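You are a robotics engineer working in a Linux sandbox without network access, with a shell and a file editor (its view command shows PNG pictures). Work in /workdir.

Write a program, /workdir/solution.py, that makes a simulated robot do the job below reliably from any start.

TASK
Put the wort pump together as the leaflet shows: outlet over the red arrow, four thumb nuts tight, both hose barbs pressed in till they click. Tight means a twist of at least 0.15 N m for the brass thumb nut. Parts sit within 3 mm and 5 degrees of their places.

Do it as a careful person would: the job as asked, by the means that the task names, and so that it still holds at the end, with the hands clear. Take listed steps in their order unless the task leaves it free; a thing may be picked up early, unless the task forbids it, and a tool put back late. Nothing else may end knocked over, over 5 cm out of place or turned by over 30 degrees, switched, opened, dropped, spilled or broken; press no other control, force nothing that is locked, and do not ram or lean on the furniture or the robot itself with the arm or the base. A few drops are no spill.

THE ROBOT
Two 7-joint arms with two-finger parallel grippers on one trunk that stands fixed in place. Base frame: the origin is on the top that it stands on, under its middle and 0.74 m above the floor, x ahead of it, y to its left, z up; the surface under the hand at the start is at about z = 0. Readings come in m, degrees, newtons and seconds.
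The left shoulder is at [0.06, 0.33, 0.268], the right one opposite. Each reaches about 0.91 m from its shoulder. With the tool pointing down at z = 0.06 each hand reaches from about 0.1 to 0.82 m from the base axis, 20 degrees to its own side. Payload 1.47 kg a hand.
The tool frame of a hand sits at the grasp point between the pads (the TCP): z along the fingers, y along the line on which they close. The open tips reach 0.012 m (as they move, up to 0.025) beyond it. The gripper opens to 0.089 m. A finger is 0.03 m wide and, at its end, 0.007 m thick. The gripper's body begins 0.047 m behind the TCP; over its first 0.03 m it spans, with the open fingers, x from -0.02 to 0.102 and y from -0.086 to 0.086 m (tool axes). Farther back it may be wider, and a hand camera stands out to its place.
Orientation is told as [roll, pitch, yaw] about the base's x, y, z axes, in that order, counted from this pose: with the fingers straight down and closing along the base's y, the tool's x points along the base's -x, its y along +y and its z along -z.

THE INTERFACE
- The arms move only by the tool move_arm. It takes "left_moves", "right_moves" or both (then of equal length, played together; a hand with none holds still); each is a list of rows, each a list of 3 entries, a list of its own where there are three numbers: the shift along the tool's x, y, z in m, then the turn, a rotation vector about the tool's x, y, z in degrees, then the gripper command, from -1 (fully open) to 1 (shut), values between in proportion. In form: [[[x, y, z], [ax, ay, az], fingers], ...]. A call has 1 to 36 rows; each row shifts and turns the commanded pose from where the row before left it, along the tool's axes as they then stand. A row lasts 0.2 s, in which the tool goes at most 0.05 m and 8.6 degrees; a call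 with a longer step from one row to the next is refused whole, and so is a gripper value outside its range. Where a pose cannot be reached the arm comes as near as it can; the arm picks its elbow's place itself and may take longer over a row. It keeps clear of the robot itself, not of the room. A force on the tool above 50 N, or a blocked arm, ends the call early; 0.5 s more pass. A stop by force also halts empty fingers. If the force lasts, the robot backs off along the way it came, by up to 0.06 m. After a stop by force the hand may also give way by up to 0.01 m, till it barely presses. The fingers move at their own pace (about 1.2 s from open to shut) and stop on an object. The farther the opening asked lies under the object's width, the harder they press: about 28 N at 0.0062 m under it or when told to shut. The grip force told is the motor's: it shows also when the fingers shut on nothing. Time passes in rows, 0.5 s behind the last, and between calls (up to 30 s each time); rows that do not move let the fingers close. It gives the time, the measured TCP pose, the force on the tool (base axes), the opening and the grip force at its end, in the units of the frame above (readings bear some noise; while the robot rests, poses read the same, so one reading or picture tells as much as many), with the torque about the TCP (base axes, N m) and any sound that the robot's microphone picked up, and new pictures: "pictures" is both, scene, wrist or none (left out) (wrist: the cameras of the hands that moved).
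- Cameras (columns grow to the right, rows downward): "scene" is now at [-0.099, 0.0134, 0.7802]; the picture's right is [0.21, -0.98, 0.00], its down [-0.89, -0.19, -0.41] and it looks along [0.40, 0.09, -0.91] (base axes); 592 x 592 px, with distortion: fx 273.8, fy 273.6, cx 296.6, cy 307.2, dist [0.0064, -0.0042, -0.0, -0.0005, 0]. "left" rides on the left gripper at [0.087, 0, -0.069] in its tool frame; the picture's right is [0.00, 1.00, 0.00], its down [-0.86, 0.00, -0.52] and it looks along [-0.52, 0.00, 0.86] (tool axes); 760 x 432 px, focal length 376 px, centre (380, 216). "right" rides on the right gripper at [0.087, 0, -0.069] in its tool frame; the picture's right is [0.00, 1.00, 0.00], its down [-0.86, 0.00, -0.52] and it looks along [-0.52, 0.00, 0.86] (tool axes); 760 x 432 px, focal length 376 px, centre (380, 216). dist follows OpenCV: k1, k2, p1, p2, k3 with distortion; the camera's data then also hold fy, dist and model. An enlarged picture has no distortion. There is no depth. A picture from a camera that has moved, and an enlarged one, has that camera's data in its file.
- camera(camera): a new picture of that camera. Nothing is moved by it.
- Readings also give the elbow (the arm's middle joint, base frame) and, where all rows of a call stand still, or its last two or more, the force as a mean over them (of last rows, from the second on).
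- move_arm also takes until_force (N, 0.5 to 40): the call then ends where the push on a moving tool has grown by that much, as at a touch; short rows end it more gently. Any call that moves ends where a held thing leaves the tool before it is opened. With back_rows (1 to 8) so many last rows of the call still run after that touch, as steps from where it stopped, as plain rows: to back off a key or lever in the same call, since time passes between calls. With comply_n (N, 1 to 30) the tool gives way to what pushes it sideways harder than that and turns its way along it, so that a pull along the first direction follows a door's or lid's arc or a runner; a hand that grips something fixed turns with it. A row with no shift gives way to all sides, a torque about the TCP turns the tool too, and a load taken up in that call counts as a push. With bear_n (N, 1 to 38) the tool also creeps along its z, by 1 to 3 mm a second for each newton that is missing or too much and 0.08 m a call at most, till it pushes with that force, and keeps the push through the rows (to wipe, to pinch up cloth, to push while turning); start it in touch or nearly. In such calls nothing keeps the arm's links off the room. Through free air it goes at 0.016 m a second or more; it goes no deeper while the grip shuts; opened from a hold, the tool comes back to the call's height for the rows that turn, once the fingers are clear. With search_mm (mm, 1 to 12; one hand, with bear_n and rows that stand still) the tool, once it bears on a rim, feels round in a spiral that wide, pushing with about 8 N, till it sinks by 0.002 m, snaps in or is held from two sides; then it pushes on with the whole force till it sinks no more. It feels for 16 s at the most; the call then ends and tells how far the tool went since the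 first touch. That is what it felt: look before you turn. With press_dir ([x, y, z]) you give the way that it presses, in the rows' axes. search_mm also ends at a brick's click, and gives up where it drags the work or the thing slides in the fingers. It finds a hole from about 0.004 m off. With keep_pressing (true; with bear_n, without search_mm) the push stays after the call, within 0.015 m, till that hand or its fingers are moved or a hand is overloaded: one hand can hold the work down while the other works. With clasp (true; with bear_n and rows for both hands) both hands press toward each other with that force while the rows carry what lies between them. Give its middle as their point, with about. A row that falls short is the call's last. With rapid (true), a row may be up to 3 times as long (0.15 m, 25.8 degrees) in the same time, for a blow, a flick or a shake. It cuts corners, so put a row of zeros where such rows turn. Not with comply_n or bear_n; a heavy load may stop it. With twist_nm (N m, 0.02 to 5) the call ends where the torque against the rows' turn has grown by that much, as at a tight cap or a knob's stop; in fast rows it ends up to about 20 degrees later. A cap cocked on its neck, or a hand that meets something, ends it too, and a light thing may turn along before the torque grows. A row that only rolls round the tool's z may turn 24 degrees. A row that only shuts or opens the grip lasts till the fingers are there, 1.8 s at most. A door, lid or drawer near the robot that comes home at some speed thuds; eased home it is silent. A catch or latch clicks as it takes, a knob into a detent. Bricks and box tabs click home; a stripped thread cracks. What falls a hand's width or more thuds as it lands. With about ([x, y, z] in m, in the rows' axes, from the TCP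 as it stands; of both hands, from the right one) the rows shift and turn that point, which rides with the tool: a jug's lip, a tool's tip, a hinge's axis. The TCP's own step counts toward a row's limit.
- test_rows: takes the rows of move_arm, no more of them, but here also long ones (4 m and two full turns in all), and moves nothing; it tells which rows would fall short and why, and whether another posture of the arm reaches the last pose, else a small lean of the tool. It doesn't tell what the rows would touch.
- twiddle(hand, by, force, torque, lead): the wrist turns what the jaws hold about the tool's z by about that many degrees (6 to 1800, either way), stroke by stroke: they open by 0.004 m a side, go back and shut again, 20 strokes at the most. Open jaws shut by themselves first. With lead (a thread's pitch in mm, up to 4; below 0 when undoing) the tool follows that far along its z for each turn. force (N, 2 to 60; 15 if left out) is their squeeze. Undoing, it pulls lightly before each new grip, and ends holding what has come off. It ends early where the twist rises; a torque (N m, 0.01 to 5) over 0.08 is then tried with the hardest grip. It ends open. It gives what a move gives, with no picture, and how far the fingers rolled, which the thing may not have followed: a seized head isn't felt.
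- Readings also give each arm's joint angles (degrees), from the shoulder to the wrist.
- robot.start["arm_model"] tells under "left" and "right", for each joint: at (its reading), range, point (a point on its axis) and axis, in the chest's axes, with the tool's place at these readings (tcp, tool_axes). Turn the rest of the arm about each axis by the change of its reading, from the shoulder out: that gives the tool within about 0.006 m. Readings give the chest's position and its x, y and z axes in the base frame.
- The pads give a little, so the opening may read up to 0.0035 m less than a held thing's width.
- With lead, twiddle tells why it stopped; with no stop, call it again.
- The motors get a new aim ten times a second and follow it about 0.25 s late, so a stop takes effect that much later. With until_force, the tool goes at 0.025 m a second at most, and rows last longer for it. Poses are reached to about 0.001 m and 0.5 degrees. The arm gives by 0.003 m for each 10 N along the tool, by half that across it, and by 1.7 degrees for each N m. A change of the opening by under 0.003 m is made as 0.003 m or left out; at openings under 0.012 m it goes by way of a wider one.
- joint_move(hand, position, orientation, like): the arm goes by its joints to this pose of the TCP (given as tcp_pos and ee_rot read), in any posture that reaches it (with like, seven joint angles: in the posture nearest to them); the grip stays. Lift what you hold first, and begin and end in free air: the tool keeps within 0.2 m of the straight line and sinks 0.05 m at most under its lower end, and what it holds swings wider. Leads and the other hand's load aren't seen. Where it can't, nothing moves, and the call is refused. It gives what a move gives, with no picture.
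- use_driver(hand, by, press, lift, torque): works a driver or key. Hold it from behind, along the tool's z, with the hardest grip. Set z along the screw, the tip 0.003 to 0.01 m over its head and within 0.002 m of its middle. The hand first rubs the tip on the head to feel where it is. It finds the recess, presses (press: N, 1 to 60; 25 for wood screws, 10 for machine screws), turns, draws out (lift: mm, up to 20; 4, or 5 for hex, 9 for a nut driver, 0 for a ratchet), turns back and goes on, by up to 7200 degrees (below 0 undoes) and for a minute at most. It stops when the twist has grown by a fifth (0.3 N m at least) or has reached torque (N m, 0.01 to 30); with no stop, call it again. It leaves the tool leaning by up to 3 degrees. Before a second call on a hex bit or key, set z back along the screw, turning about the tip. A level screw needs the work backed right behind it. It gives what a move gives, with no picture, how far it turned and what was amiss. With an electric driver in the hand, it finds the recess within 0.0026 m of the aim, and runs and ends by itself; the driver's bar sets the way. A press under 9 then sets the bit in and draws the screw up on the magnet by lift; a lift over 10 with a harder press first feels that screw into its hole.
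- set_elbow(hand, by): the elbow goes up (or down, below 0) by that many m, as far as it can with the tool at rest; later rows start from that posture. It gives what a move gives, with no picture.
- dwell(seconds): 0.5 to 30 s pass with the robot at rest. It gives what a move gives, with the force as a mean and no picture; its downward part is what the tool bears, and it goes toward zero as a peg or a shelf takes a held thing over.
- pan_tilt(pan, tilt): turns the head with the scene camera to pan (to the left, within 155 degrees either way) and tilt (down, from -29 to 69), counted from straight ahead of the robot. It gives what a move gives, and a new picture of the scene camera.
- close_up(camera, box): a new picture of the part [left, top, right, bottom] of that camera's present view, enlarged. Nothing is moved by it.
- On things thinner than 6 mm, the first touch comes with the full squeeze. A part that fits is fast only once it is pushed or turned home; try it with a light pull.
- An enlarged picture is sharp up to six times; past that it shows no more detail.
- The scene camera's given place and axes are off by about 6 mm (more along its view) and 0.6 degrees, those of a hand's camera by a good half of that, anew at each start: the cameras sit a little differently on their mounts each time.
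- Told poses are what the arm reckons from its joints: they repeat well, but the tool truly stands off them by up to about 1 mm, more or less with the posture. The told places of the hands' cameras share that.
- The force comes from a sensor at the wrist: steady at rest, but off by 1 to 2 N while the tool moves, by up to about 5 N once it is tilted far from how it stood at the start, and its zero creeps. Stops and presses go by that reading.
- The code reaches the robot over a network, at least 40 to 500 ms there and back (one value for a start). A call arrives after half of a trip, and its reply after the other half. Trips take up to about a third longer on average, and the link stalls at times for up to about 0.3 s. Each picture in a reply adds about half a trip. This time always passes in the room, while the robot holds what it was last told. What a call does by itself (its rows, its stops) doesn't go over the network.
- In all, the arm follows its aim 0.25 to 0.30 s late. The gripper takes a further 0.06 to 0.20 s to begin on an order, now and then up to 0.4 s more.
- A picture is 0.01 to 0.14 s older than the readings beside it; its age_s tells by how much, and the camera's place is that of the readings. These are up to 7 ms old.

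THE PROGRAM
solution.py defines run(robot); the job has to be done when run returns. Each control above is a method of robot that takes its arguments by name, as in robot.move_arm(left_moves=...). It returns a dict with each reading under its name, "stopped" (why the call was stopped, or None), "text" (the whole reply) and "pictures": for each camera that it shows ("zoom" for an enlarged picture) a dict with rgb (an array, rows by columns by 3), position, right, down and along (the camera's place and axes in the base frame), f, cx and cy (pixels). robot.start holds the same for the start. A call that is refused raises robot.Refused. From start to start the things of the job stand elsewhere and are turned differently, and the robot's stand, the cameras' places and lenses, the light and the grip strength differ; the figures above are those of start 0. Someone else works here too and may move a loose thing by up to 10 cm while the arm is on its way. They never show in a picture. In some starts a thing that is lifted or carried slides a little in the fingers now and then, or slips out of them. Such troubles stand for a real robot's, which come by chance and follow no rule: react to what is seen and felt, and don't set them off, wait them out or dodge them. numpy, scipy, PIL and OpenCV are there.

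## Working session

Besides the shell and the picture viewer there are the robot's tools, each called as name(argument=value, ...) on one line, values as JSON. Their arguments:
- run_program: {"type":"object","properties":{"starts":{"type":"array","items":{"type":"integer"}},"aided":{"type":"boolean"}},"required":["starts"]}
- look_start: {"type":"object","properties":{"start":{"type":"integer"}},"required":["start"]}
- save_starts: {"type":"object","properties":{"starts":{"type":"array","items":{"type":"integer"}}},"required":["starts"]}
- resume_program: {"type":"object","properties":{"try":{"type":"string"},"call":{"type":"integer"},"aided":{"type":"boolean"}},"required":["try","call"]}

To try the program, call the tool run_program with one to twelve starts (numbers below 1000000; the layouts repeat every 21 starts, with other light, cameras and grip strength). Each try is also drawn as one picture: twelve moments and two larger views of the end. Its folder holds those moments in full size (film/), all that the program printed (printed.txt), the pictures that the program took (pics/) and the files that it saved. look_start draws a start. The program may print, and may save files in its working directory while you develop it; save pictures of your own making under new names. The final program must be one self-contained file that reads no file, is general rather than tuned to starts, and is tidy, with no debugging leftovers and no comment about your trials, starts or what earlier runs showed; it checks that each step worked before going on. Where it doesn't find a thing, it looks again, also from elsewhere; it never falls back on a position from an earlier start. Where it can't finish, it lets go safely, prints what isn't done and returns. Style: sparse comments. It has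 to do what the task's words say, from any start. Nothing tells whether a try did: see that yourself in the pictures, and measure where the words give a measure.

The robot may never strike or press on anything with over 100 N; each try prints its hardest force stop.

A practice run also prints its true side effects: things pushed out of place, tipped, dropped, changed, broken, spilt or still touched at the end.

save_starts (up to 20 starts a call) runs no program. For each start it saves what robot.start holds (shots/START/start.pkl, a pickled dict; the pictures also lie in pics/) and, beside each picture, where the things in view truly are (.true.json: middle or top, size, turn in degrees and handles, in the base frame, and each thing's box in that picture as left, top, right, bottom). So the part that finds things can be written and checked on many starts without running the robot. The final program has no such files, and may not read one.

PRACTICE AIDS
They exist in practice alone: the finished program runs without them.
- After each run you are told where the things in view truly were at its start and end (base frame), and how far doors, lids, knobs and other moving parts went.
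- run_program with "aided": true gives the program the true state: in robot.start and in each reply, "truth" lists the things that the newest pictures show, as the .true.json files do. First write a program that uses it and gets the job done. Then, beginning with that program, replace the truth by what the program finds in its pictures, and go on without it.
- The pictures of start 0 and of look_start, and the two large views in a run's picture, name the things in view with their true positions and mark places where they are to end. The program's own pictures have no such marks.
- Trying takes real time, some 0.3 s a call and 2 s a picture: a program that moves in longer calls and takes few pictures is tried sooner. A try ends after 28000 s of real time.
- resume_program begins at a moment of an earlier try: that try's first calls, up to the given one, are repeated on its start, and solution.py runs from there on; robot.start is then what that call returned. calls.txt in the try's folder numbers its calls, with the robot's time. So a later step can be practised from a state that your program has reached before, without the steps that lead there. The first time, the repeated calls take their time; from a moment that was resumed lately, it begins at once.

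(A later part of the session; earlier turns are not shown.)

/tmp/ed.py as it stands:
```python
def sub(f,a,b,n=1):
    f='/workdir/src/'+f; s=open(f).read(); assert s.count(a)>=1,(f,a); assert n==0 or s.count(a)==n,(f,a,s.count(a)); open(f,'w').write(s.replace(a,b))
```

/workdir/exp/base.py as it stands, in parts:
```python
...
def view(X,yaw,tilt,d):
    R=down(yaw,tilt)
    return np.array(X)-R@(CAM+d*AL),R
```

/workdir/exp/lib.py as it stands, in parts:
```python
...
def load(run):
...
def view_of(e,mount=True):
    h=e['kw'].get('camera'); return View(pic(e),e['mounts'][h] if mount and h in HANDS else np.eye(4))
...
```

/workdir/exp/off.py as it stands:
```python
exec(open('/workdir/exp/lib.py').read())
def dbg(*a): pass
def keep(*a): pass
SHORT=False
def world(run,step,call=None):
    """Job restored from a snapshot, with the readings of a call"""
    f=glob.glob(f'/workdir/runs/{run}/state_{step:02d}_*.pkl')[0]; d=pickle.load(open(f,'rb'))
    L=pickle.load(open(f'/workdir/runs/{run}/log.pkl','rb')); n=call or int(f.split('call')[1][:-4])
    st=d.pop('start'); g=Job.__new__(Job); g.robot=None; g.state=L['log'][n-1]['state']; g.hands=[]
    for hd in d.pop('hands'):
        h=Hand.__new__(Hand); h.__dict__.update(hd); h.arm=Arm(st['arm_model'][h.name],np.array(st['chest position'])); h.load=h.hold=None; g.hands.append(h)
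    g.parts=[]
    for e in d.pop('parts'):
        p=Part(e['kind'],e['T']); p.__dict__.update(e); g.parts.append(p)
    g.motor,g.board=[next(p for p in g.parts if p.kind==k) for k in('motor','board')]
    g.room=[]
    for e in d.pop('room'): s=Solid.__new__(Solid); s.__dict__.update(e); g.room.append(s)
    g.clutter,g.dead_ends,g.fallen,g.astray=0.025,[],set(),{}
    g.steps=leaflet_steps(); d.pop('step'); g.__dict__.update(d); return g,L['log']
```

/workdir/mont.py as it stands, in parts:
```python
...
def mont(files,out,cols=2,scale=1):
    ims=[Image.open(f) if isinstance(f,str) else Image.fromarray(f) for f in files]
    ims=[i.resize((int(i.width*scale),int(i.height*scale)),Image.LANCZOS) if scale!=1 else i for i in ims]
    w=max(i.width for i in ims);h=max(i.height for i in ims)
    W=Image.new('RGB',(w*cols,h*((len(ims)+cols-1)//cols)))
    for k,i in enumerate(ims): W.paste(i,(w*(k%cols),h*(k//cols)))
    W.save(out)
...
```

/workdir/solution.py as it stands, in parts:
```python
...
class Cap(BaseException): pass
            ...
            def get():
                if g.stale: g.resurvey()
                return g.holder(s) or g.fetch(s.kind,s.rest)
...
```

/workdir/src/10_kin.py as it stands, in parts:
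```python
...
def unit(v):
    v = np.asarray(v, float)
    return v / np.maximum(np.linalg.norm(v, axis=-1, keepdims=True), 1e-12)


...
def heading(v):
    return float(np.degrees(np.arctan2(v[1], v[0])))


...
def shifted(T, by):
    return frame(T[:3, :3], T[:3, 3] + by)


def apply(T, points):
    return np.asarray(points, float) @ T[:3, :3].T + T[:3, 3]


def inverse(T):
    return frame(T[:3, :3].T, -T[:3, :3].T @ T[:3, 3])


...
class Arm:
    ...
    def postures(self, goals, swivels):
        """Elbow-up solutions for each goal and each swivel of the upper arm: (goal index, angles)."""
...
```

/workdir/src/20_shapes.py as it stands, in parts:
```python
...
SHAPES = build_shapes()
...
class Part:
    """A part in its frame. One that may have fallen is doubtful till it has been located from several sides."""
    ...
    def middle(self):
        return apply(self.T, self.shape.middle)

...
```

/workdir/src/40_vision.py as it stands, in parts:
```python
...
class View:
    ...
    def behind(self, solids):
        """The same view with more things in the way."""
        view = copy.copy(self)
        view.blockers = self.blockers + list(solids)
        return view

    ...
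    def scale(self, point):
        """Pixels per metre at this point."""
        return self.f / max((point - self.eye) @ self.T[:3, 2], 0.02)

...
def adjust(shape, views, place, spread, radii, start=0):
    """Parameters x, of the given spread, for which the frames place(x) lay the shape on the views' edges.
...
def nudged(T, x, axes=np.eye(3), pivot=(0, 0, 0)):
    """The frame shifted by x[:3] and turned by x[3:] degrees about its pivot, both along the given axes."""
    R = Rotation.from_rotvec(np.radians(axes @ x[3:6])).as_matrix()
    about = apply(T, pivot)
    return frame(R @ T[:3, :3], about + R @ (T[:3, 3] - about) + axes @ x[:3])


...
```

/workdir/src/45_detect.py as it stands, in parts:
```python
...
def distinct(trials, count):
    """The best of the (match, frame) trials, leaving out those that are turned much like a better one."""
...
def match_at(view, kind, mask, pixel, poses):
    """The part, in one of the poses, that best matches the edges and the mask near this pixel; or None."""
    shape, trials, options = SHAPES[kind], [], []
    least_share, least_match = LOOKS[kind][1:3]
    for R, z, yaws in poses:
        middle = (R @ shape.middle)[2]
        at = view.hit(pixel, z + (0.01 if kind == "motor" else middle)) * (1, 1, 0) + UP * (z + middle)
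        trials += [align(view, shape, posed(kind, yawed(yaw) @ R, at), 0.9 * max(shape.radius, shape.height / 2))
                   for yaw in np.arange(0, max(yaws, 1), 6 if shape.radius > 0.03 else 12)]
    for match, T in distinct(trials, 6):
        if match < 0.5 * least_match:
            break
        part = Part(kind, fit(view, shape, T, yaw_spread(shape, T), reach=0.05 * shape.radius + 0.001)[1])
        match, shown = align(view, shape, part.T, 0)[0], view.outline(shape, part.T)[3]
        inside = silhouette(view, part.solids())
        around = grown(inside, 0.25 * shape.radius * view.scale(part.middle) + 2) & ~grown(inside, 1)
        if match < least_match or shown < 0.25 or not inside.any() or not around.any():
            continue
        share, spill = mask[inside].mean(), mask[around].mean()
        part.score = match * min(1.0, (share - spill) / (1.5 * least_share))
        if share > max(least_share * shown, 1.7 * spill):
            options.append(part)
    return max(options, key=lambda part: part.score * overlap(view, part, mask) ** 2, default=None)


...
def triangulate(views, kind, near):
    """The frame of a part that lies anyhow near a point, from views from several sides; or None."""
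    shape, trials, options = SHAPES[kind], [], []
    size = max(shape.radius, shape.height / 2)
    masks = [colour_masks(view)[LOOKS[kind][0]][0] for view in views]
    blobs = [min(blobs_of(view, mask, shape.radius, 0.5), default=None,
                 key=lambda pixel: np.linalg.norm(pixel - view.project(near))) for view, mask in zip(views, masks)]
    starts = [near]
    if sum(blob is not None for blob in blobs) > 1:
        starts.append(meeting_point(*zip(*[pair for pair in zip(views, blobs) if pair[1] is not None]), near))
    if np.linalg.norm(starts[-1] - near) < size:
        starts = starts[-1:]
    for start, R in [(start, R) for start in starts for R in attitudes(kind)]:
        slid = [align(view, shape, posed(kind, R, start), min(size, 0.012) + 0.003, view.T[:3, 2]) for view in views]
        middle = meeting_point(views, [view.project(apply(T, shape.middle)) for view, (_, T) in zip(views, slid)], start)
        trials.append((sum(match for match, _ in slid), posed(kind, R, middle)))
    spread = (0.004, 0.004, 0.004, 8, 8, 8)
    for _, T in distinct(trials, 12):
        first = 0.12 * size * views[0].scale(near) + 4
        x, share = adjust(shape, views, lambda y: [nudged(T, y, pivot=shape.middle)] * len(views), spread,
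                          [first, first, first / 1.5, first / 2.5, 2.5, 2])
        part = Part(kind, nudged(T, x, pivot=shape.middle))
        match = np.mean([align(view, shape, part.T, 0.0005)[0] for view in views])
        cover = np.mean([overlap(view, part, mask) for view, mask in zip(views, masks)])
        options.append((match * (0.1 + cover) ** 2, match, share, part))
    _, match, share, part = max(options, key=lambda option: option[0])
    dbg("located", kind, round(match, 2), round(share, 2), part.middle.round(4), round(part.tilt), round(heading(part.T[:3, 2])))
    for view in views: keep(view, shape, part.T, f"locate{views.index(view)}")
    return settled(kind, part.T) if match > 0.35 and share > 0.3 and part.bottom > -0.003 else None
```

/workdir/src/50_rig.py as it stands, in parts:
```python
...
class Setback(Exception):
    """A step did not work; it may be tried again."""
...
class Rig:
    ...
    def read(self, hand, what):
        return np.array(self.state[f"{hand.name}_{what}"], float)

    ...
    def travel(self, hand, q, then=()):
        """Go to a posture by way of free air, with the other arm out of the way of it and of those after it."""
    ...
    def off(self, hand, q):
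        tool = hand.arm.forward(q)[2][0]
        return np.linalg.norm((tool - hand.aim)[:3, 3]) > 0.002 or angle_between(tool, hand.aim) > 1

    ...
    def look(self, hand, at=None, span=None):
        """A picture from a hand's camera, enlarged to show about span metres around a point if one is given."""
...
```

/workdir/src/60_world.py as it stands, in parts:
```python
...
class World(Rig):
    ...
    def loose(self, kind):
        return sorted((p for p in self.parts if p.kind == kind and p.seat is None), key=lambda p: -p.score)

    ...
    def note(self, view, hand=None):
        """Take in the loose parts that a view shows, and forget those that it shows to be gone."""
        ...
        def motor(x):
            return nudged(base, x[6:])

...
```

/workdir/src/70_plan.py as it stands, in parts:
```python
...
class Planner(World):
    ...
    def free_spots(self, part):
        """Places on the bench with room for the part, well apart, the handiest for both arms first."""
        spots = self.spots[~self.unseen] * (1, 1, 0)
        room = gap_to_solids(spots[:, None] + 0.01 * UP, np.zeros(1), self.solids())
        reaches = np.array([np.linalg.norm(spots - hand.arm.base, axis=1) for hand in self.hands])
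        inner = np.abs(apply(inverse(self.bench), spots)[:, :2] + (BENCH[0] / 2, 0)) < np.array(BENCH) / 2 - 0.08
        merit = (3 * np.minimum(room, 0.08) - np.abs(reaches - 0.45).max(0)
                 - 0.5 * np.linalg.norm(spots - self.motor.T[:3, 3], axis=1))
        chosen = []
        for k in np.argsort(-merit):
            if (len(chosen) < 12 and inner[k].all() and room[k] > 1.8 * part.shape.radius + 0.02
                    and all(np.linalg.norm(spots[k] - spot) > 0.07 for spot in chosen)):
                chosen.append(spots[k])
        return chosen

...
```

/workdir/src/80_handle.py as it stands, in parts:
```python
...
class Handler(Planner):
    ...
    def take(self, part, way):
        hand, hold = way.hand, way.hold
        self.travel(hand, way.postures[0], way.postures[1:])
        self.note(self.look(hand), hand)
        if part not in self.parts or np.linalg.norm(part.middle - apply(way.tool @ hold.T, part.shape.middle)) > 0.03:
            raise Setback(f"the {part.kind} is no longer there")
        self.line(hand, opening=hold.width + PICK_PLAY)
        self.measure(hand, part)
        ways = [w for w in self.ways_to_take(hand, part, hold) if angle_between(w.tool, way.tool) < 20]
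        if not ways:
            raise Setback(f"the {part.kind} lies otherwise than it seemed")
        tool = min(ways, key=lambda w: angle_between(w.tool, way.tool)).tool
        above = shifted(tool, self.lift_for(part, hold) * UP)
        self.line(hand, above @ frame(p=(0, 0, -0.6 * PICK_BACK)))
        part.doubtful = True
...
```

```bash
cd /workdir; cat > /tmp/e8.py <<'EOF'
exec(open('/tmp/ed.py').read())
sub('45_detect.py','''    shape, trials, options = SHAPES[kind], [], []
    size = max(shape.radius, shape.height / 2)
''','''    shape, trials = SHAPES[kind], []
    size = max(shape.radius, shape.height / 2)
''')
sub('45_detect.py','''    spread = (0.004, 0.004, 0.004, 8, 8, 8)
    for _, T in distinct(trials, 12):
        first = 0.12 * size * views[0].scale(near) + 4
        x, share = adjust(shape, views, lambda y: [nudged(T, y, pivot=shape.middle)] * len(views), spread,
                          [first, first, first / 1.5, first / 2.5, 2.5, 2])
''','''
    def refined(T):
        first, spread = 0.12 * size * views[0].scale(near) + 4, (0.004, 0.004, 0.004, 8, 8, 8)
        x, share = adjust(shape, views, lambda y: [nudged(T, y, pivot=shape.middle)] * len(views), spread,
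                          [first, first, first / 1.5, first / 2.5, 2.5, 2])
''')
sub('45_detect.py','''        options.append((match * (0.1 + cover) ** 2, match, share, part))
    _, match, share, part = max(options, key=lambda option: option[0])
    dbg("located", kind, round(match, 2), round(share, 2), part''','''        return match * (0.1 + cover) ** 2, match + 0.35 * cover, share, part

    best = max((refined(T) for _, T in distinct(trials, 12)), key=lambda option: option[0])
    depth = 0.15 * size * unit(sum(view.eye - best[3].middle for view in views))
    options = [best] + [refined(shifted(best[3].T, k * depth)) for k in (1, -1)]
    _, likeness, share, part = max(options, key=lambda option: option[0])
    dbg("located", kind, round(likeness, 2), round(share, 2), part''')
sub('45_detect.py','if match > 0.35 and share > 0.3 and part.bottom','if likeness > 0.6 and share > 0.3 and part.bottom')
sub('70_plan.py','''                 - 0.5 * np.linalg.norm(spots - self.motor.T[:3, 3], axis=1))''','''                 - 0.5 * np.linalg.norm(spots - self.motor.T[:3, 3], axis=1) - 4 * np.maximum(0.2 - spots[:, 0], 0))''')
sub('80_handle.py','''        hand, hold = way.hand, way.hold
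        self.travel(hand, way.postures[0], way.postures[1:])
        self.note(self.look(hand), hand)
        if part not in self.parts or np.linalg.norm(part.middle - apply(way.tool @ hold.T, part.shape.middle)) > 0.03:
            raise Setback(f"the {part.kind} is no longer there")
''','''        hand, hold, kind, middle = way.hand, way.hold, part.kind, part.middle
        self.travel(hand, way.postures[0], way.postures[1:])
        self.note(self.look(hand), hand)
        if part not in self.parts or part.kind != kind or np.linalg.norm(part.middle - middle) > 0.03:
            raise Setback(f"the {kind} is no longer there")
''')
EOF
python /tmp/e8.py; cat > /tmp/loc.py <<'EOF'
exec(open('/workdir/exp/off.py').read())
def dbg(*a): print(*a)
def views_at(run,n):
    L=load(run)['log']; fits=[f for f in L[n-1]['fits'] if f['tag'].startswith('locate')]
    pe=[x for x in L[:n] if x.get('pics') and x['control']=='close_up'][-len(fits):]; out=[]
    for x,f in zip(pe,fits):
        bl=[]
        for name,dd in f['blockers']:
            c=Solid if name=='Solid' else Balls; o=c.__new__(c); o.__dict__.update(dd); bl.append(o)
        out.append(view_of(x).behind(bl))
    return out,fits[0]['T']
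EOF
cat > /tmp/t6.py <<'EOF'
exec(open('/tmp/loc.py').read())
v,T=views_at('031_start128',120); t=time.time(); print(triangulate(v,'cover',Part('cover',T).middle)[:3,3],time.time()-t)
g,L=world('031_start134',20,180); g.random=np.random.default_rng(0); g.variety=0
p=g.loose('red barb')[0]; print(p.middle,apply(inverse(g.leaflet),p.middle),g.leaflet[:3,3],heading(g.leaflet[:3,1]),heading(p.T[:3,2]),[ (q.kind,q.middle.round(3)) for q in g.parts if np.linalg.norm(q.middle-p.middle)<0.15])
EOF
python /tmp/t6.py; ls runs/031_start130/ov | grep locate0 | tail -5; ls runs/031_start134/ov | grep locate0 | head -5; python - <<'EOF'
from mont import mont
import glob
a=sorted(glob.glob('/workdir/runs/031_start134/ov/*locate0.jpg')); b=sorted(glob.glob('/workdir/runs/031_start130/ov/*locate0.jpg'))
mont([a[1],a[3],b[-5],b[-5].replace('locate0','locate2')],'/tmp/m.png',2,0.7)
EOF
```

```text
located cover 0.92 0.4 [0.4454 0.4683 0.0083] 2 78
299_locate0.jpg
316_locate0.jpg
365_locate0.jpg
420_locate0.jpg
429_locate0.jpg
043_locate0.jpg
082_locate0.jpg
101_locate0.jpg
124_locate0.jpg
136_locate0.jpgTraceback (most recent call last):
  File "/tmp/t6.py", line 2, in <module>
    v,T=views_at('031_start128',120); t=time.time(); print(triangulate(v,'cover',Part('cover',T).middle)[:3,3],time.time()-t)
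                                                           ~~~~~~~~~~~~~~~~~~~~~~~~~~~~~~~~~~~~~~~~~~~~~^^^^^^
TypeError: 'NoneType' object is not subscriptable
```

View /tmp/m.png

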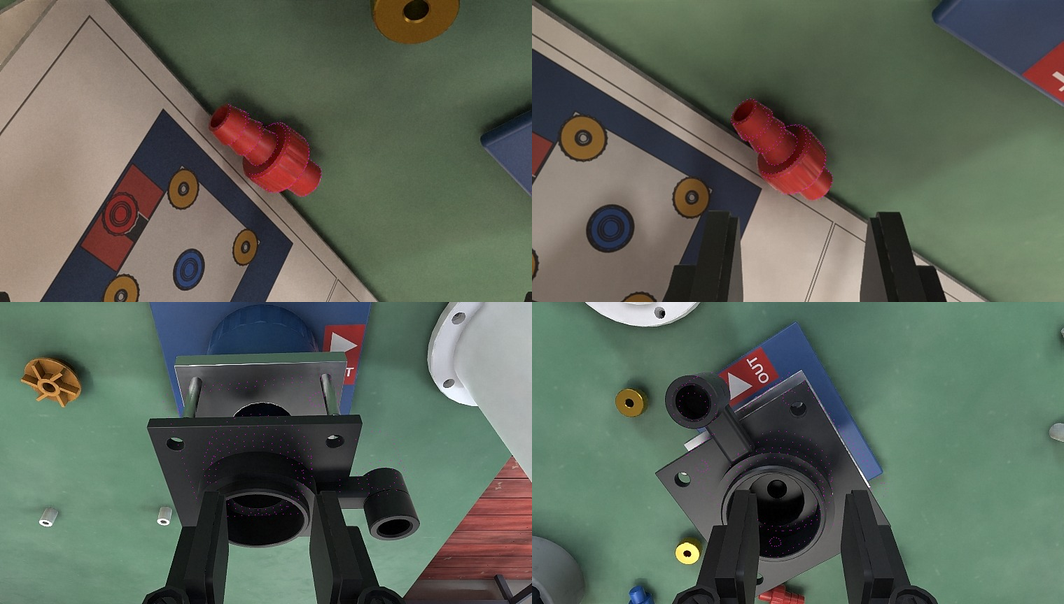

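```bash
cd /workdir; wc -l src/*.py; cat build.py; cat exp/dev.py
```

```text
   147 src/10_kin.py
   232 src/20_shapes.py
   172 src/30_space.py
   224 src/40_vision.py
   238 src/45_detect.py
   376 src/50_rig.py
   315 src/60_world.py
   355 src/70_plan.py
   182 src/80_handle.py
   420 src/90_job.py
  2661 total
"""python build.py EXP LAST SHORTS [state.pkl] -> development solution.py"""
import sys,glob,pickle,zlib,base64,re
src=''.join(open(f).read() for f in sorted(glob.glob('/workdir/src/[1-9]*.py')))
src=src.split('\ndef run(robot):')[0]
state=None
if len(sys.argv)>4:
    f=sys.argv[4]; call=int(re.search(r'call(\d+)',f).group(1)); state=base64.b64encode(zlib.compress(pickle.dumps((pickle.load(open(f,'rb')),call)))).decode(); print('resume at call',call)
out=src+open('/workdir/exp/dev.py').read()+f'\nLAST={sys.argv[2]}\nSHORTS={sys.argv[3]}\nSTATE={state!r}\n'+open(f'/workdir/exp/{sys.argv[1]}.py').read()
compile(out,'solution.py','exec'); open('/workdir/solution.py','w').write(out)

import pickle as _pk, time as _tm, traceback as _tb
_LOG=[]; _OUT=open('out.txt','w'); _T0=_tm.time()
def dbg(*a): print(*a,file=_OUT,flush=True)
_call=Rig.call
CAP=7000
class Cap(BaseException): pass
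def _logged(self,control,**kw):
    if _tm.time()-_T0>CAP: raise Cap()
    try: r=_call(self,control,**kw)
    except self.robot.Refused as e:
        dbg('   REFUSED',control,e); raise
    e=dict(control=control,kw=kw,text=r['text'],truth=r.get('truth'),state={k:v for k,v in self.state.items() if k not in('pictures','text','truth','arm_model')},mounts={h.name:h.mount.copy() for h in self.hands})
    if r.get('pictures'): e['pics']={k:{a:b for a,b in p.items() if a!='rgb'} for k,p in r['pictures'].items()}
    _LOG.append(e)
    h=kw.get('hand') or ('left' if 'left_moves' in kw else 'right' if 'right_moves' in kw else None); s=self.state
    extra=' / '.join(l for l in r['text'].split('\n') if not l.startswith(('left_','right_','chest','head pan','clock','stops so far')))
    opts={k:v for k,v in kw.items() if not k.endswith('_moves') and k not in('hand','position','orientation','like')}
    if h and control!='test_rows': dbg(f'   {len(_LOG)} {control[:5]} {h[0]} t{s["clock"]} r{_tm.time()-_T0:.0f}',s[h+'_tcp_pos'],s[h+'_ee_rot'],'F',s[h+'_wrist_force'],'w',s[h+'_width'],s[h+'_finger_force'],opts or '',extra[:260])
    else: dbg(f'   {len(_LOG)} {control}',opts or '',extra[:200] if control=='test_rows' else '')
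    return r
Rig.call=_logged
def _save(robot): _pk.dump(dict(log=_LOG,start={k:v for k,v in robot.start.items() if k!='pictures'}),open('log.pkl','wb')); dbg('real',round(_tm.time()-_T0),'cpu',round(_tm.process_time()))
import os as _os
_os.makedirs('ov',exist_ok=True)
def keep(view,shape,T,tag):
    im=view.rgb.copy()
    for u in view.outline(shape,T)[1]: im[int(round(u[1])),int(round(u[0]))]=(255,0,255)
    cv2.imwrite(f'ov/{len(_LOG):03d}_{tag}.jpg',im[...,::-1],[1,92])
    _LOG[-1].setdefault('fits',[]).append(dict(tag=tag,T=T.copy(),blockers=[(type(b).__name__,dict(b.__dict__)) for b in view.blockers]))
def tell():
    t=next((e['truth'] for e in _LOG[::-1] if e['truth']),[]); m=[x for x in t if x['name']=='pump motor']
    dbg('TRUTH',[(x['name'].split()[-1],x['centre'],x['foot_top_z'],x['yaw'],x['tilt']) for x in t if x['foot_top_z'][1]>0.06])
def snapshot(g,i):
    def enc(p): return {k:v for k,v in p.__dict__.items() if k!='shape'}
    d={k:v for k,v in g.__dict__.items() if k not in('robot','state','hands','parts','motor','board','room','steps')}
    d['parts']=[enc(p) for p in g.parts]; d['room']=[dict(s.__dict__) for s in g.room]; d['step']=i
    d['hands']=[{k:v for k,v in h.__dict__.items() if k not in('arm','load','hold')} for h in g.hands]
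    d['start']={k:_START[k] for k in('arm_model','chest position')}
    _pk.dump(d,open(f'state_{i:02d}_call{len(_LOG)+_BASE}.pkl','wb'))
_BASE=0; _START=None
def restore(robot,cls,blob):
    global _BASE,_START
    import base64,zlib
    d,_BASE=_pk.loads(zlib.decompress(base64.b64decode(blob))); _START=d.pop('start')
    g=cls.__new__(cls); g.robot,g.state=robot,robot.start; g.hands=[]
    for hd in d.pop('hands'):
        h=Hand.__new__(Hand); h.__dict__.update(hd); h.arm=Arm(_START['arm_model'][h.name],np.array(_START['chest position'])); h.load=h.hold=None; g.hands.append(h)
    g.parts=[]
    for e in d.pop('parts'):
        p=Part(e['kind'],e['T']); p.__dict__.update(e); g.parts.append(p)
    g.motor,g.board=[next(p for p in g.parts if p.kind==k) for k in('motor','board')]
    g.room=[]
    for e in d.pop('room'): s=Solid.__new__(Solid); s.__dict__.update(e); g.room.append(s)
    g.steps=leaflet_steps(); g.variety,g.random,g.stale,g.doubt=0,np.random.default_rng(0),False,0.012
    i=d.pop('step'); g.__dict__.update(d); return g,i
```

```bash
cd /workdir; cat src/90_job.py
```

```text
# ---------------------------------------------------------------- the job

@dataclass
class Step:
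    """A part, its seat on the motor, and the heights above that where it meets its guide and where it comes to rest."""
    kind: str
    seat_mm: tuple
    entry: float
    proud: float = 0.0
    part: Part = None
    turned: float = 0.0
    clicks: int = 0

    @property
    def rest(self):
        return frame(p=np.array(self.seat_mm) / 1000 + self.proud * UP)


def leaflet_steps():
    return [Step("housing", (0, 0, 66), 0.043), Step("shaft", (0, 0, 69), 0.012), Step("washer", (0, 0, 78), 0.039),
            Step("impeller", (0, 0, 83), 0.034), Step("washer", (0, 0, 106), 0.011), Step("seal", (0, 0, 106), 0.006),
            *(Step("sleeve", (x, y, 94), 0.037) for x, y in STUDS_MM), Step("cover", (0, 0, 112), 0.019),
            *(Step("nut", (x, y, 120), 0.011, 0.006) for x, y in STUDS_MM),
            Step("blue barb", (0, 0, 128), 0.012, 0.0015), Step("red barb", (62, 0, 104), 0.012, 0.0015)]


def is_tight(twists):
    """The pads ride over the knurl at about 0.2 N m and readings are noisy: a lower twist has to show more often."""
    peak = np.mean(sorted(twists)[-3:])
    return twists[-1] > 0.245 or len(twists) >= 10 and peak > 0.2 or len(twists) >= 24 and peak > 0.175


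TRIES = 14
NUT_PITCH = 0.001
BARB_PUSHES = (24, 33)
SHAFT_LEAN = 0.0012


class Job(Handler):
    def __init__(self, robot):
        super().__init__(robot)
        self.steps = leaflet_steps()

    def persist(self, action, *arguments):
        """Try an action till it works, choosing the arms' ways more freely each time."""
        for tried in range(TRIES):
            self.variety = min(0.04 * tried, 0.3)
            try:
                return action(*arguments)
            except Exception as why:
                dbg("SETBACK", why, "" if isinstance(why, Setback) else _tb.format_exc())
                if tried == TRIES - 1:
                    raise
                print(f"Trying again: {why}.")

    def do(self, step):
        self.dead_ends, step.clicks = [], self.clicks
        self.persist(self.advance, step)

    def advance(self, step):
        if self.stale:
            self.resurvey()
        if step.part is None:
            self.mount(step)
        if step.turned < 500:
            self.confirm(step)
        if step.kind == "nut":
            self.tighten(step)
        elif step.proud:
            self.press_home(step)

    # ---- bringing a part to its seat

    def mount(self, step):
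        hand = self.holder(step)
        if not hand and step.kind == "cover":
            self.straighten_shaft()
        hand = hand or self.fetch(step.kind, step.rest)
        try:
            self.insert(hand, step)
            self.deliver(step, self.let_go(hand, self.motor.T @ step.rest))
        except Setback:
            near = self.astray.get(step.kind, (np.zeros(3),))[0]
            if not hand.load and np.linalg.norm((near - (self.motor.T @ step.rest)[:3, 3])[:2]) < 0.02:
                self.deliver(step, Part(step.kind, self.motor.T @ step.rest))
            raise

    def deliver(self, step, part):
        step.part, part.seat = part, step.rest
        self.parts.append(part)

    def holder(self, step):
        """The hand that holds a part which it can seat, if there is one. Any other load is put aside."""
        for hand in [hand for hand in self.hands if hand.load]:
            self.check_load(hand)
            if (hand.load.kind == step.kind and hand.hold.failures < 2
                    and self.ways_to_seat(hand, step.kind, hand.hold, step.rest)):
                return hand
            self.put_aside(hand)
        return None

    def fetch(self, kind, seat):
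        """Get a part of this kind into a hand that can seat it."""
        for _ in range(5):
            self.search(kind)
            parts, known = self.loose(kind)[:self.wanted(kind)], {}
            parts = [part for part in parts if part.bottom > 0.05 and self.variety < 0.25] or parts
            plans = [(way, part, None) for part in parts for way in [self.direct_plan(part, seat, known)] if way]
            for part in parts:
                plan = None if plans else self.relay_plan(part, seat, known)
                plans += [(plan[0], part, plan[1])] if plan else []
            if not plans:
                self.make_room(parts)
                continue
            way, part, layover = max(plans, key=lambda plan: plan[0].merit)
            dbg("plan", kind, part.middle.round(3), round(part.tilt), way.hand.name, "lean", round(way.hold.lean), "merit", round(way.merit, 2), layover is not None)
            if not way.hand.calibrated:
                self.calibrate(way.hand)
                continue
            self.take(part, way)
            if layover is None:
                return way.hand
            self.set_down(way.hand, [layover])
        raise Setback(f"the {kind} could not be brought to the pump")

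    def make_room(self, parts):
        """Where none of these parts can be fetched: make sure how they lie, else move one or its neighbour."""
        for part in parts:
            if not part.located:
                part.doubtful = True
                return
        for part in parts:
            moved, way, push = *self.clearing_plan(part), None
            if not way and part.bottom < 0.05:
                moved, way, push = part, *self.nudging_plan(part)
            if not way:
                part.doubtful = True
                continue
            dbg("room", moved.kind, way.hand.name, push)
            if moved.doubtful:
                self.settle_doubts(moved.kind)
            elif not way.hand.calibrated:
                self.calibrate(way.hand)
            elif push is not None:
                self.nudge(part, way, push)
            else:
                self.take(moved, way)
                self.put_aside(way.hand)
            return
        raise Setback(f"no way to take the {parts[0].kind}")

    def hover(self, hand, step):
        """Bring the held part over its seat, and measure how it is held."""
        for _ in range(3):
            ways = self.ways_to_seat(hand, step.kind, hand.hold, step.rest)
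            if not ways:
                break
            self.travel(hand, ways[0].postures[0], ways[0].postures[1:])
            if not self.measure_load(hand):
                return ways[0]
        hand.hold.failures += 1
        raise Setback(f"no way to seat the {step.kind} as it is held")

    def insert(self, hand, step):
        way, entry = self.hover(hand, step), step.entry - step.proud
        height = hand.aim[2, 3]
        try:
            if self.pump_in_view(hand) and self.pump_shows(hand, hand.aim) > 0.2:
                self.sight_pump(hand)
            else:
                self.peek(hand)
            place = self.motor.T @ step.rest
            if step.kind in ("washer", "impeller"):
                place = shifted(place, self.shaft_lean(hand))
            tool = nearest_turn(step.kind, place, hand.hold, self.pose(hand))
            self.glide(hand, shifted(tool, (entry + 0.004) * UP), 0.005)
            self.lower(hand, tool, way.drop, entry)
        except Setback:
            self.withdraw(hand, height)
            raise

    def shaft_in(self, view):
        """How well the tip of the shaft shows in a view, and how far it stands off the pump's axis."""
        shaft = next(part for part in self.fitted if part.kind == "shaft")
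        view = view.behind(self.around(shaft))
        match, T = align(view, shaft.shape, shaft.T, 0.003)
        share, T = fit(view, shaft.shape, T, (0.002, 0.002, 0, 0, 0, 0), reach=0.0008)
        dbg("shaft", round(match, 2), round(share, 2), ((T - shaft.T)[:3, 3] * 1000).round(2))
        keep(view, shaft.shape, T, "shaft")
        return share > 0.4, (T - shaft.T)[:3, 3] * (share > 0.4)

    def shaft_lean(self, hand):
        view = self.look(hand, apply(self.motor.T, (0, 0, 0.11)), 0.04)
        return self.shaft_in(view.behind(self.load_solids(hand, 0.001)))[1]

    def straighten_shaft(self):
        """The cover's socket only finds a shaft that stands about straight, so nip its tip if it leans."""
        for _ in range(2):
            hand = self.face_pump(self.motor)
            self.sight_pump(hand)
            lean = self.shaft_lean(hand)
            if np.linalg.norm(lean) < SHAFT_LEAN:
                return
            way = self.nipping_plan(lean)
            with self.down_at(way, NIP_OPEN) as tool:
                self.glide(way.hand, tool, 0.004, touch=0.002)
                self.line(way.hand, opening=0)

    def lower(self, hand, tool, drop, entry):
        """Bring the part down to within drop of its seat, feeling for the way wherever it catches."""
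        kind, goal = hand.load.kind, shifted(tool, (drop - 0.001 if drop else -0.002) * UP)
        enough = np.clip(entry - drop - 0.0006, -0.0002, 0.005 if entry > 0.03 else 0.0024)
        misses, before = 0, np.inf

        def gap():
            self.check_load(hand)
            dbg("lowered", kind, ((self.pose(hand) - tool)[:3, 3] * 1000).round(1), "drop", round(drop, 4))
            return self.pose(hand)[2, 3] - tool[2, 3] - drop

        while misses < 3:
            self.line(hand, goal, step=0.003, until_force=6)
            left = gap()
            if left > max(enough, before - 0.001):
                self.line(hand, bear_n=6 if "barb" in kind else 9, search_mm=3, press_dir=(-tool[2, :3]).tolist())
                before, left = left, gap()
                goal[:2, 3] = self.pose(hand)[:2, 3]
                if left > max(enough, before - 0.0015):
                    misses, goal[:2, 3] = misses + 1, tool[:2, 3] + self.random.normal(0, 0.0005, 2)
                    self.line(hand, shifted(hand.aim, 0.003 * UP))
                    self.line(hand, frame(goal[:3, :3], (*goal[:2, 3], hand.aim[2, 3])), step=0.001, until_force=6)
                elif drop and left < -0.002:
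                    self.line(hand, goal, step=0.003)
            if left < enough:
                return
            before = left
        raise Setback(f"the {kind} does not go down to its seat")

    def withdraw(self, hand, height):
        """Lift the part off the pump again; where it sticks, leave it there to be taken anew."""
        if not hand.load:
            self.line(hand, opening=self.width(hand) + SEAT_PLAY)
        above = shifted(hand.aim, max(height - hand.aim[2, 3], 0) * UP)
        stopped = self.line(hand, above, step=0.005, until_force=12)["stopped"]
        self.check_load(hand)
        if hand.load:
            hand.hold.failures += 1
        if hand.load and stopped:
            self.parts.append(self.let_go(hand, self.pose(hand) @ hand.hold.T))
            self.parts[-1].doubtful = True

    def face_pump(self, part, anew=False):
        """A hand whose camera looks at the pump, and at this part of it."""
        hand = min(self.hands, key=lambda hand: np.linalg.norm(hand.aim[:3, 3] - part.middle))
        if not anew and hand.calibrated and self.pump_in_view(hand) and hand.aim[2, 3] < 0.3:
            return hand
        hand = self.face(apply(self.motor.T, (0, 0, 0.11)), 0.17, (10, 25), part.halo())
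        if not hand:
            raise Setback("no camera can look at the pump")
        return hand

    def shows_seated(self, hand, step):
        part = step.part
        view = self.look(hand, apply(self.motor.T, (0, 0, 0.11)), 0.14)
        try:
            self.move_motor(self.match_pump(view, self.doubt))
        except Setback:
            return False
        if part.kind == "impeller":
            orange = colour_masks(view)["orange"][0][silhouette(view, part.solids())]
            return orange.any() and orange.mean() > 0.25 and self.shaft_in(view)[0]
        view = view.behind(self.around(part))
        heights = np.arange(0, step.entry + 0.004, 0.002)
        matches = [align(view, part.shape, shifted(part.T, z * UP), 0)[0] for z in heights]
        dbg("confirm", step.kind, np.round(matches, 2).tolist())
        keep(view, part.shape, part.T, "confirm")
        return max(matches[:2]) > max(0.4, 0.96 * max(matches))

    def confirm(self, step):
        """Make sure by pictures that the part is on its seat. If it is not, it counts as loose again."""
        part = step.part
        if not any(self.shows_seated(self.face_pump(part, anew), step) for anew in (False, True)):
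            found, seat = self.locate(part), self.motor.T @ step.rest
            off = apply(inverse(seat), part.middle) - part.shape.middle
            askew = angle_between(part.T, seat) if part.shape.symmetry == 360 else part.tilt
            if not found or np.hypot(*off[:2]) > 0.003 or not -0.002 - step.proud < off[2] < 0.0025 or askew > 5:
                step.part = part.seat = None
                if not found:
                    self.miss(part)
                raise Setback(f"the {step.kind} is not on its seat")
            part.T = seat
        self.stale = False

    # ---- fastening

    @contextmanager
    def down_at(self, way, opening):
        """Go to just above the way's end, give that end as the hand reckons it from there, and leave it afterwards."""
        hand, end = way.hand, apply(inverse(self.motor.T), way.tool[:3, 3])
        if not hand.calibrated:
            self.calibrate(hand)
        self.line(hand, opening=opening)
        self.travel(hand, way.postures[0], way.postures[1:])
        self.sight_pump(hand)
        tool = frame(way.tool[:3, :3], apply(self.motor.T, end))
        self.line(hand, shifted(tool, 0.025 * UP))
        try:
            yield tool
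        finally:
            self.line(hand, opening=opening)
            self.rise(hand)

    def seated(self, step):
        step.proud = 0.0
        step.part.seat = step.rest
        self.move_motor(self.motor.T)

    def tighten(self, step):
        way, span = self.screwing_plan(step.part)
        dbg("screw", way.hand.name, span, round(way.merit, 2), way.postures[1].round(), way.postures[-1].round())
        with self.down_at(way, NUT_OPEN) as tool:
            self.glide(way.hand, tool, 0.004)
            self.screw(way.hand, step, span)
        self.seated(step)

    def roll(self, hand, by, pace, **options):
        """Turn the held nut, following its thread."""
        count, lead = int(np.ceil(by / pace)), 1.3 * NUT_PITCH / 360
        rows = [[[0, 0, lead * by / count], [0, 0, by / count], 1]] * count
        return self.play(hand, rows, hand.aim @ frame(yawed(by), (0, 0, lead * by)), **options)

    def can_roll(self, hand, by):
        rows = [[[0, 0, 0], [0, 0, 24], grip_for(hand.opening)]] * int(by // 24)
        return "fall short" not in self.call("test_rows", **{hand.name + "_moves": rows})["text"]

    def regrip(self, hand, home, rolled):
        """Open, roll back to the start of the stroke, and shut again."""
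        back, count = (inverse(hand.aim) @ home)[:3, 3], int(abs(rolled) // 24.01) + 1
        still, opened = [0, 0, 0], grip_for(NUT_OPEN)
        rows = [[(yawed(rolled * i / count) @ back / count).tolist(), [0, 0, -rolled / count], opened]
                for i in range(count)]
        self.play(hand, [[still, still, opened], *rows, [still, still, 1]], home)

    def screw(self, hand, step, span):
        """Turn the nut stroke by stroke: fast till it is nearly down, slowly till it is snug, then bit by bit."""
        while span > 48 and not self.can_roll(hand, span):
            span -= 48
        home, thread = hand.aim, 360 * step.proud / NUT_PITCH
        rolled, twists, at_rest = 0.0, [], [self.read(hand, "wrist_torque")[2]]
        step.turned = min(step.turned, thread)
        self.line(hand, opening=0)
        while step.turned < thread + 800 and len(twists) < 45:
            if rolled > span - 6:
                self.regrip(hand, home, rolled)
                rolled = 0.0
                at_rest.append(self.read(hand, "wrist_torque")[2])
            if not self.holds(hand, GRIPS["nut"][0]):
                raise Setback("the jaws did not close on the nut")
            free, snug = thread - 100 - step.turned, bool(twists)
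            if snug:
                self.roll(hand, 6, 6)
            else:
                by, pace = (min(span - rolled, free), 24) if free > 12 else (span - rolled, 8)
                snug = bool(self.roll(hand, by, pace, twist_nm=0.12)["stopped"])
            now = wrap(heading((inverse(home) @ hand.aim)[:3, 0]) - span / 2) + span / 2
            step.turned, rolled = step.turned + now - rolled, min(now, span)
            twist = self.read(hand, "wrist_torque")[2] - np.median(at_rest)
            dbg("stroke", round(step.turned), snug, self.read(hand, "wrist_force"), round(twist, 2))
            if SHORT: return
            twists += [twist] * snug
            if twists and is_tight(twists):
                if step.turned < thread - 500:
                    raise Setback("the nut sticks before it is down")
                return
            if len(twists) > 8 and max(twists) < 0.1:
                twists = []
        raise Setback("the nut turns without getting tight")

    def press_home(self, step):
        """Push the barb in with the shut fingers till it clicks."""
        way = self.pressing_plan(step.part)
        hand = way.hand
        with self.down_at(way, 0) as tool:
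            self.line(hand, shifted(tool, 0.012 * UP))
            if not self.line(hand, shifted(tool, -0.012 * UP), step=0.003, until_force=4)["stopped"]:
                raise Setback(f"the {step.kind} is not there to be pressed")
            for force in BARB_PUSHES:
                self.play(hand, [[[0, 0, 0], [0, 0, 0], 1]] * 6, hand.aim, bear_n=force)
                dbg("press", force, ((self.pose(hand) - tool)[:3, 3] * 1000).round(1), self.clicks - step.clicks)
                if self.clicks > step.clicks:
                    break
            else:
                raise Setback(f"the {step.kind} did not click")
        self.line(hand, opening=NUT_OPEN)
        self.seated(step)

    def stand_down(self):
        for hand in self.hands:
            if hand.load:
                self.put_aside(hand)
            self.park(hand)


def run(robot):
    job = Job(robot)
    undone = list(job.steps)
    try:
        job.persist(job.survey)
        while undone:
            job.do(undone[0])
            undone.pop(0)
    except Exception as why:
        print(f"Giving up: {why}. Not done: {', '.join(step.kind for step in undone)}.")
    try:
        job.persist(job.stand_down)
    except Exception as why:
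        print(f"The arms could not be put away: {why}.")
    if not undone:
        print("The pump is assembled.")
```

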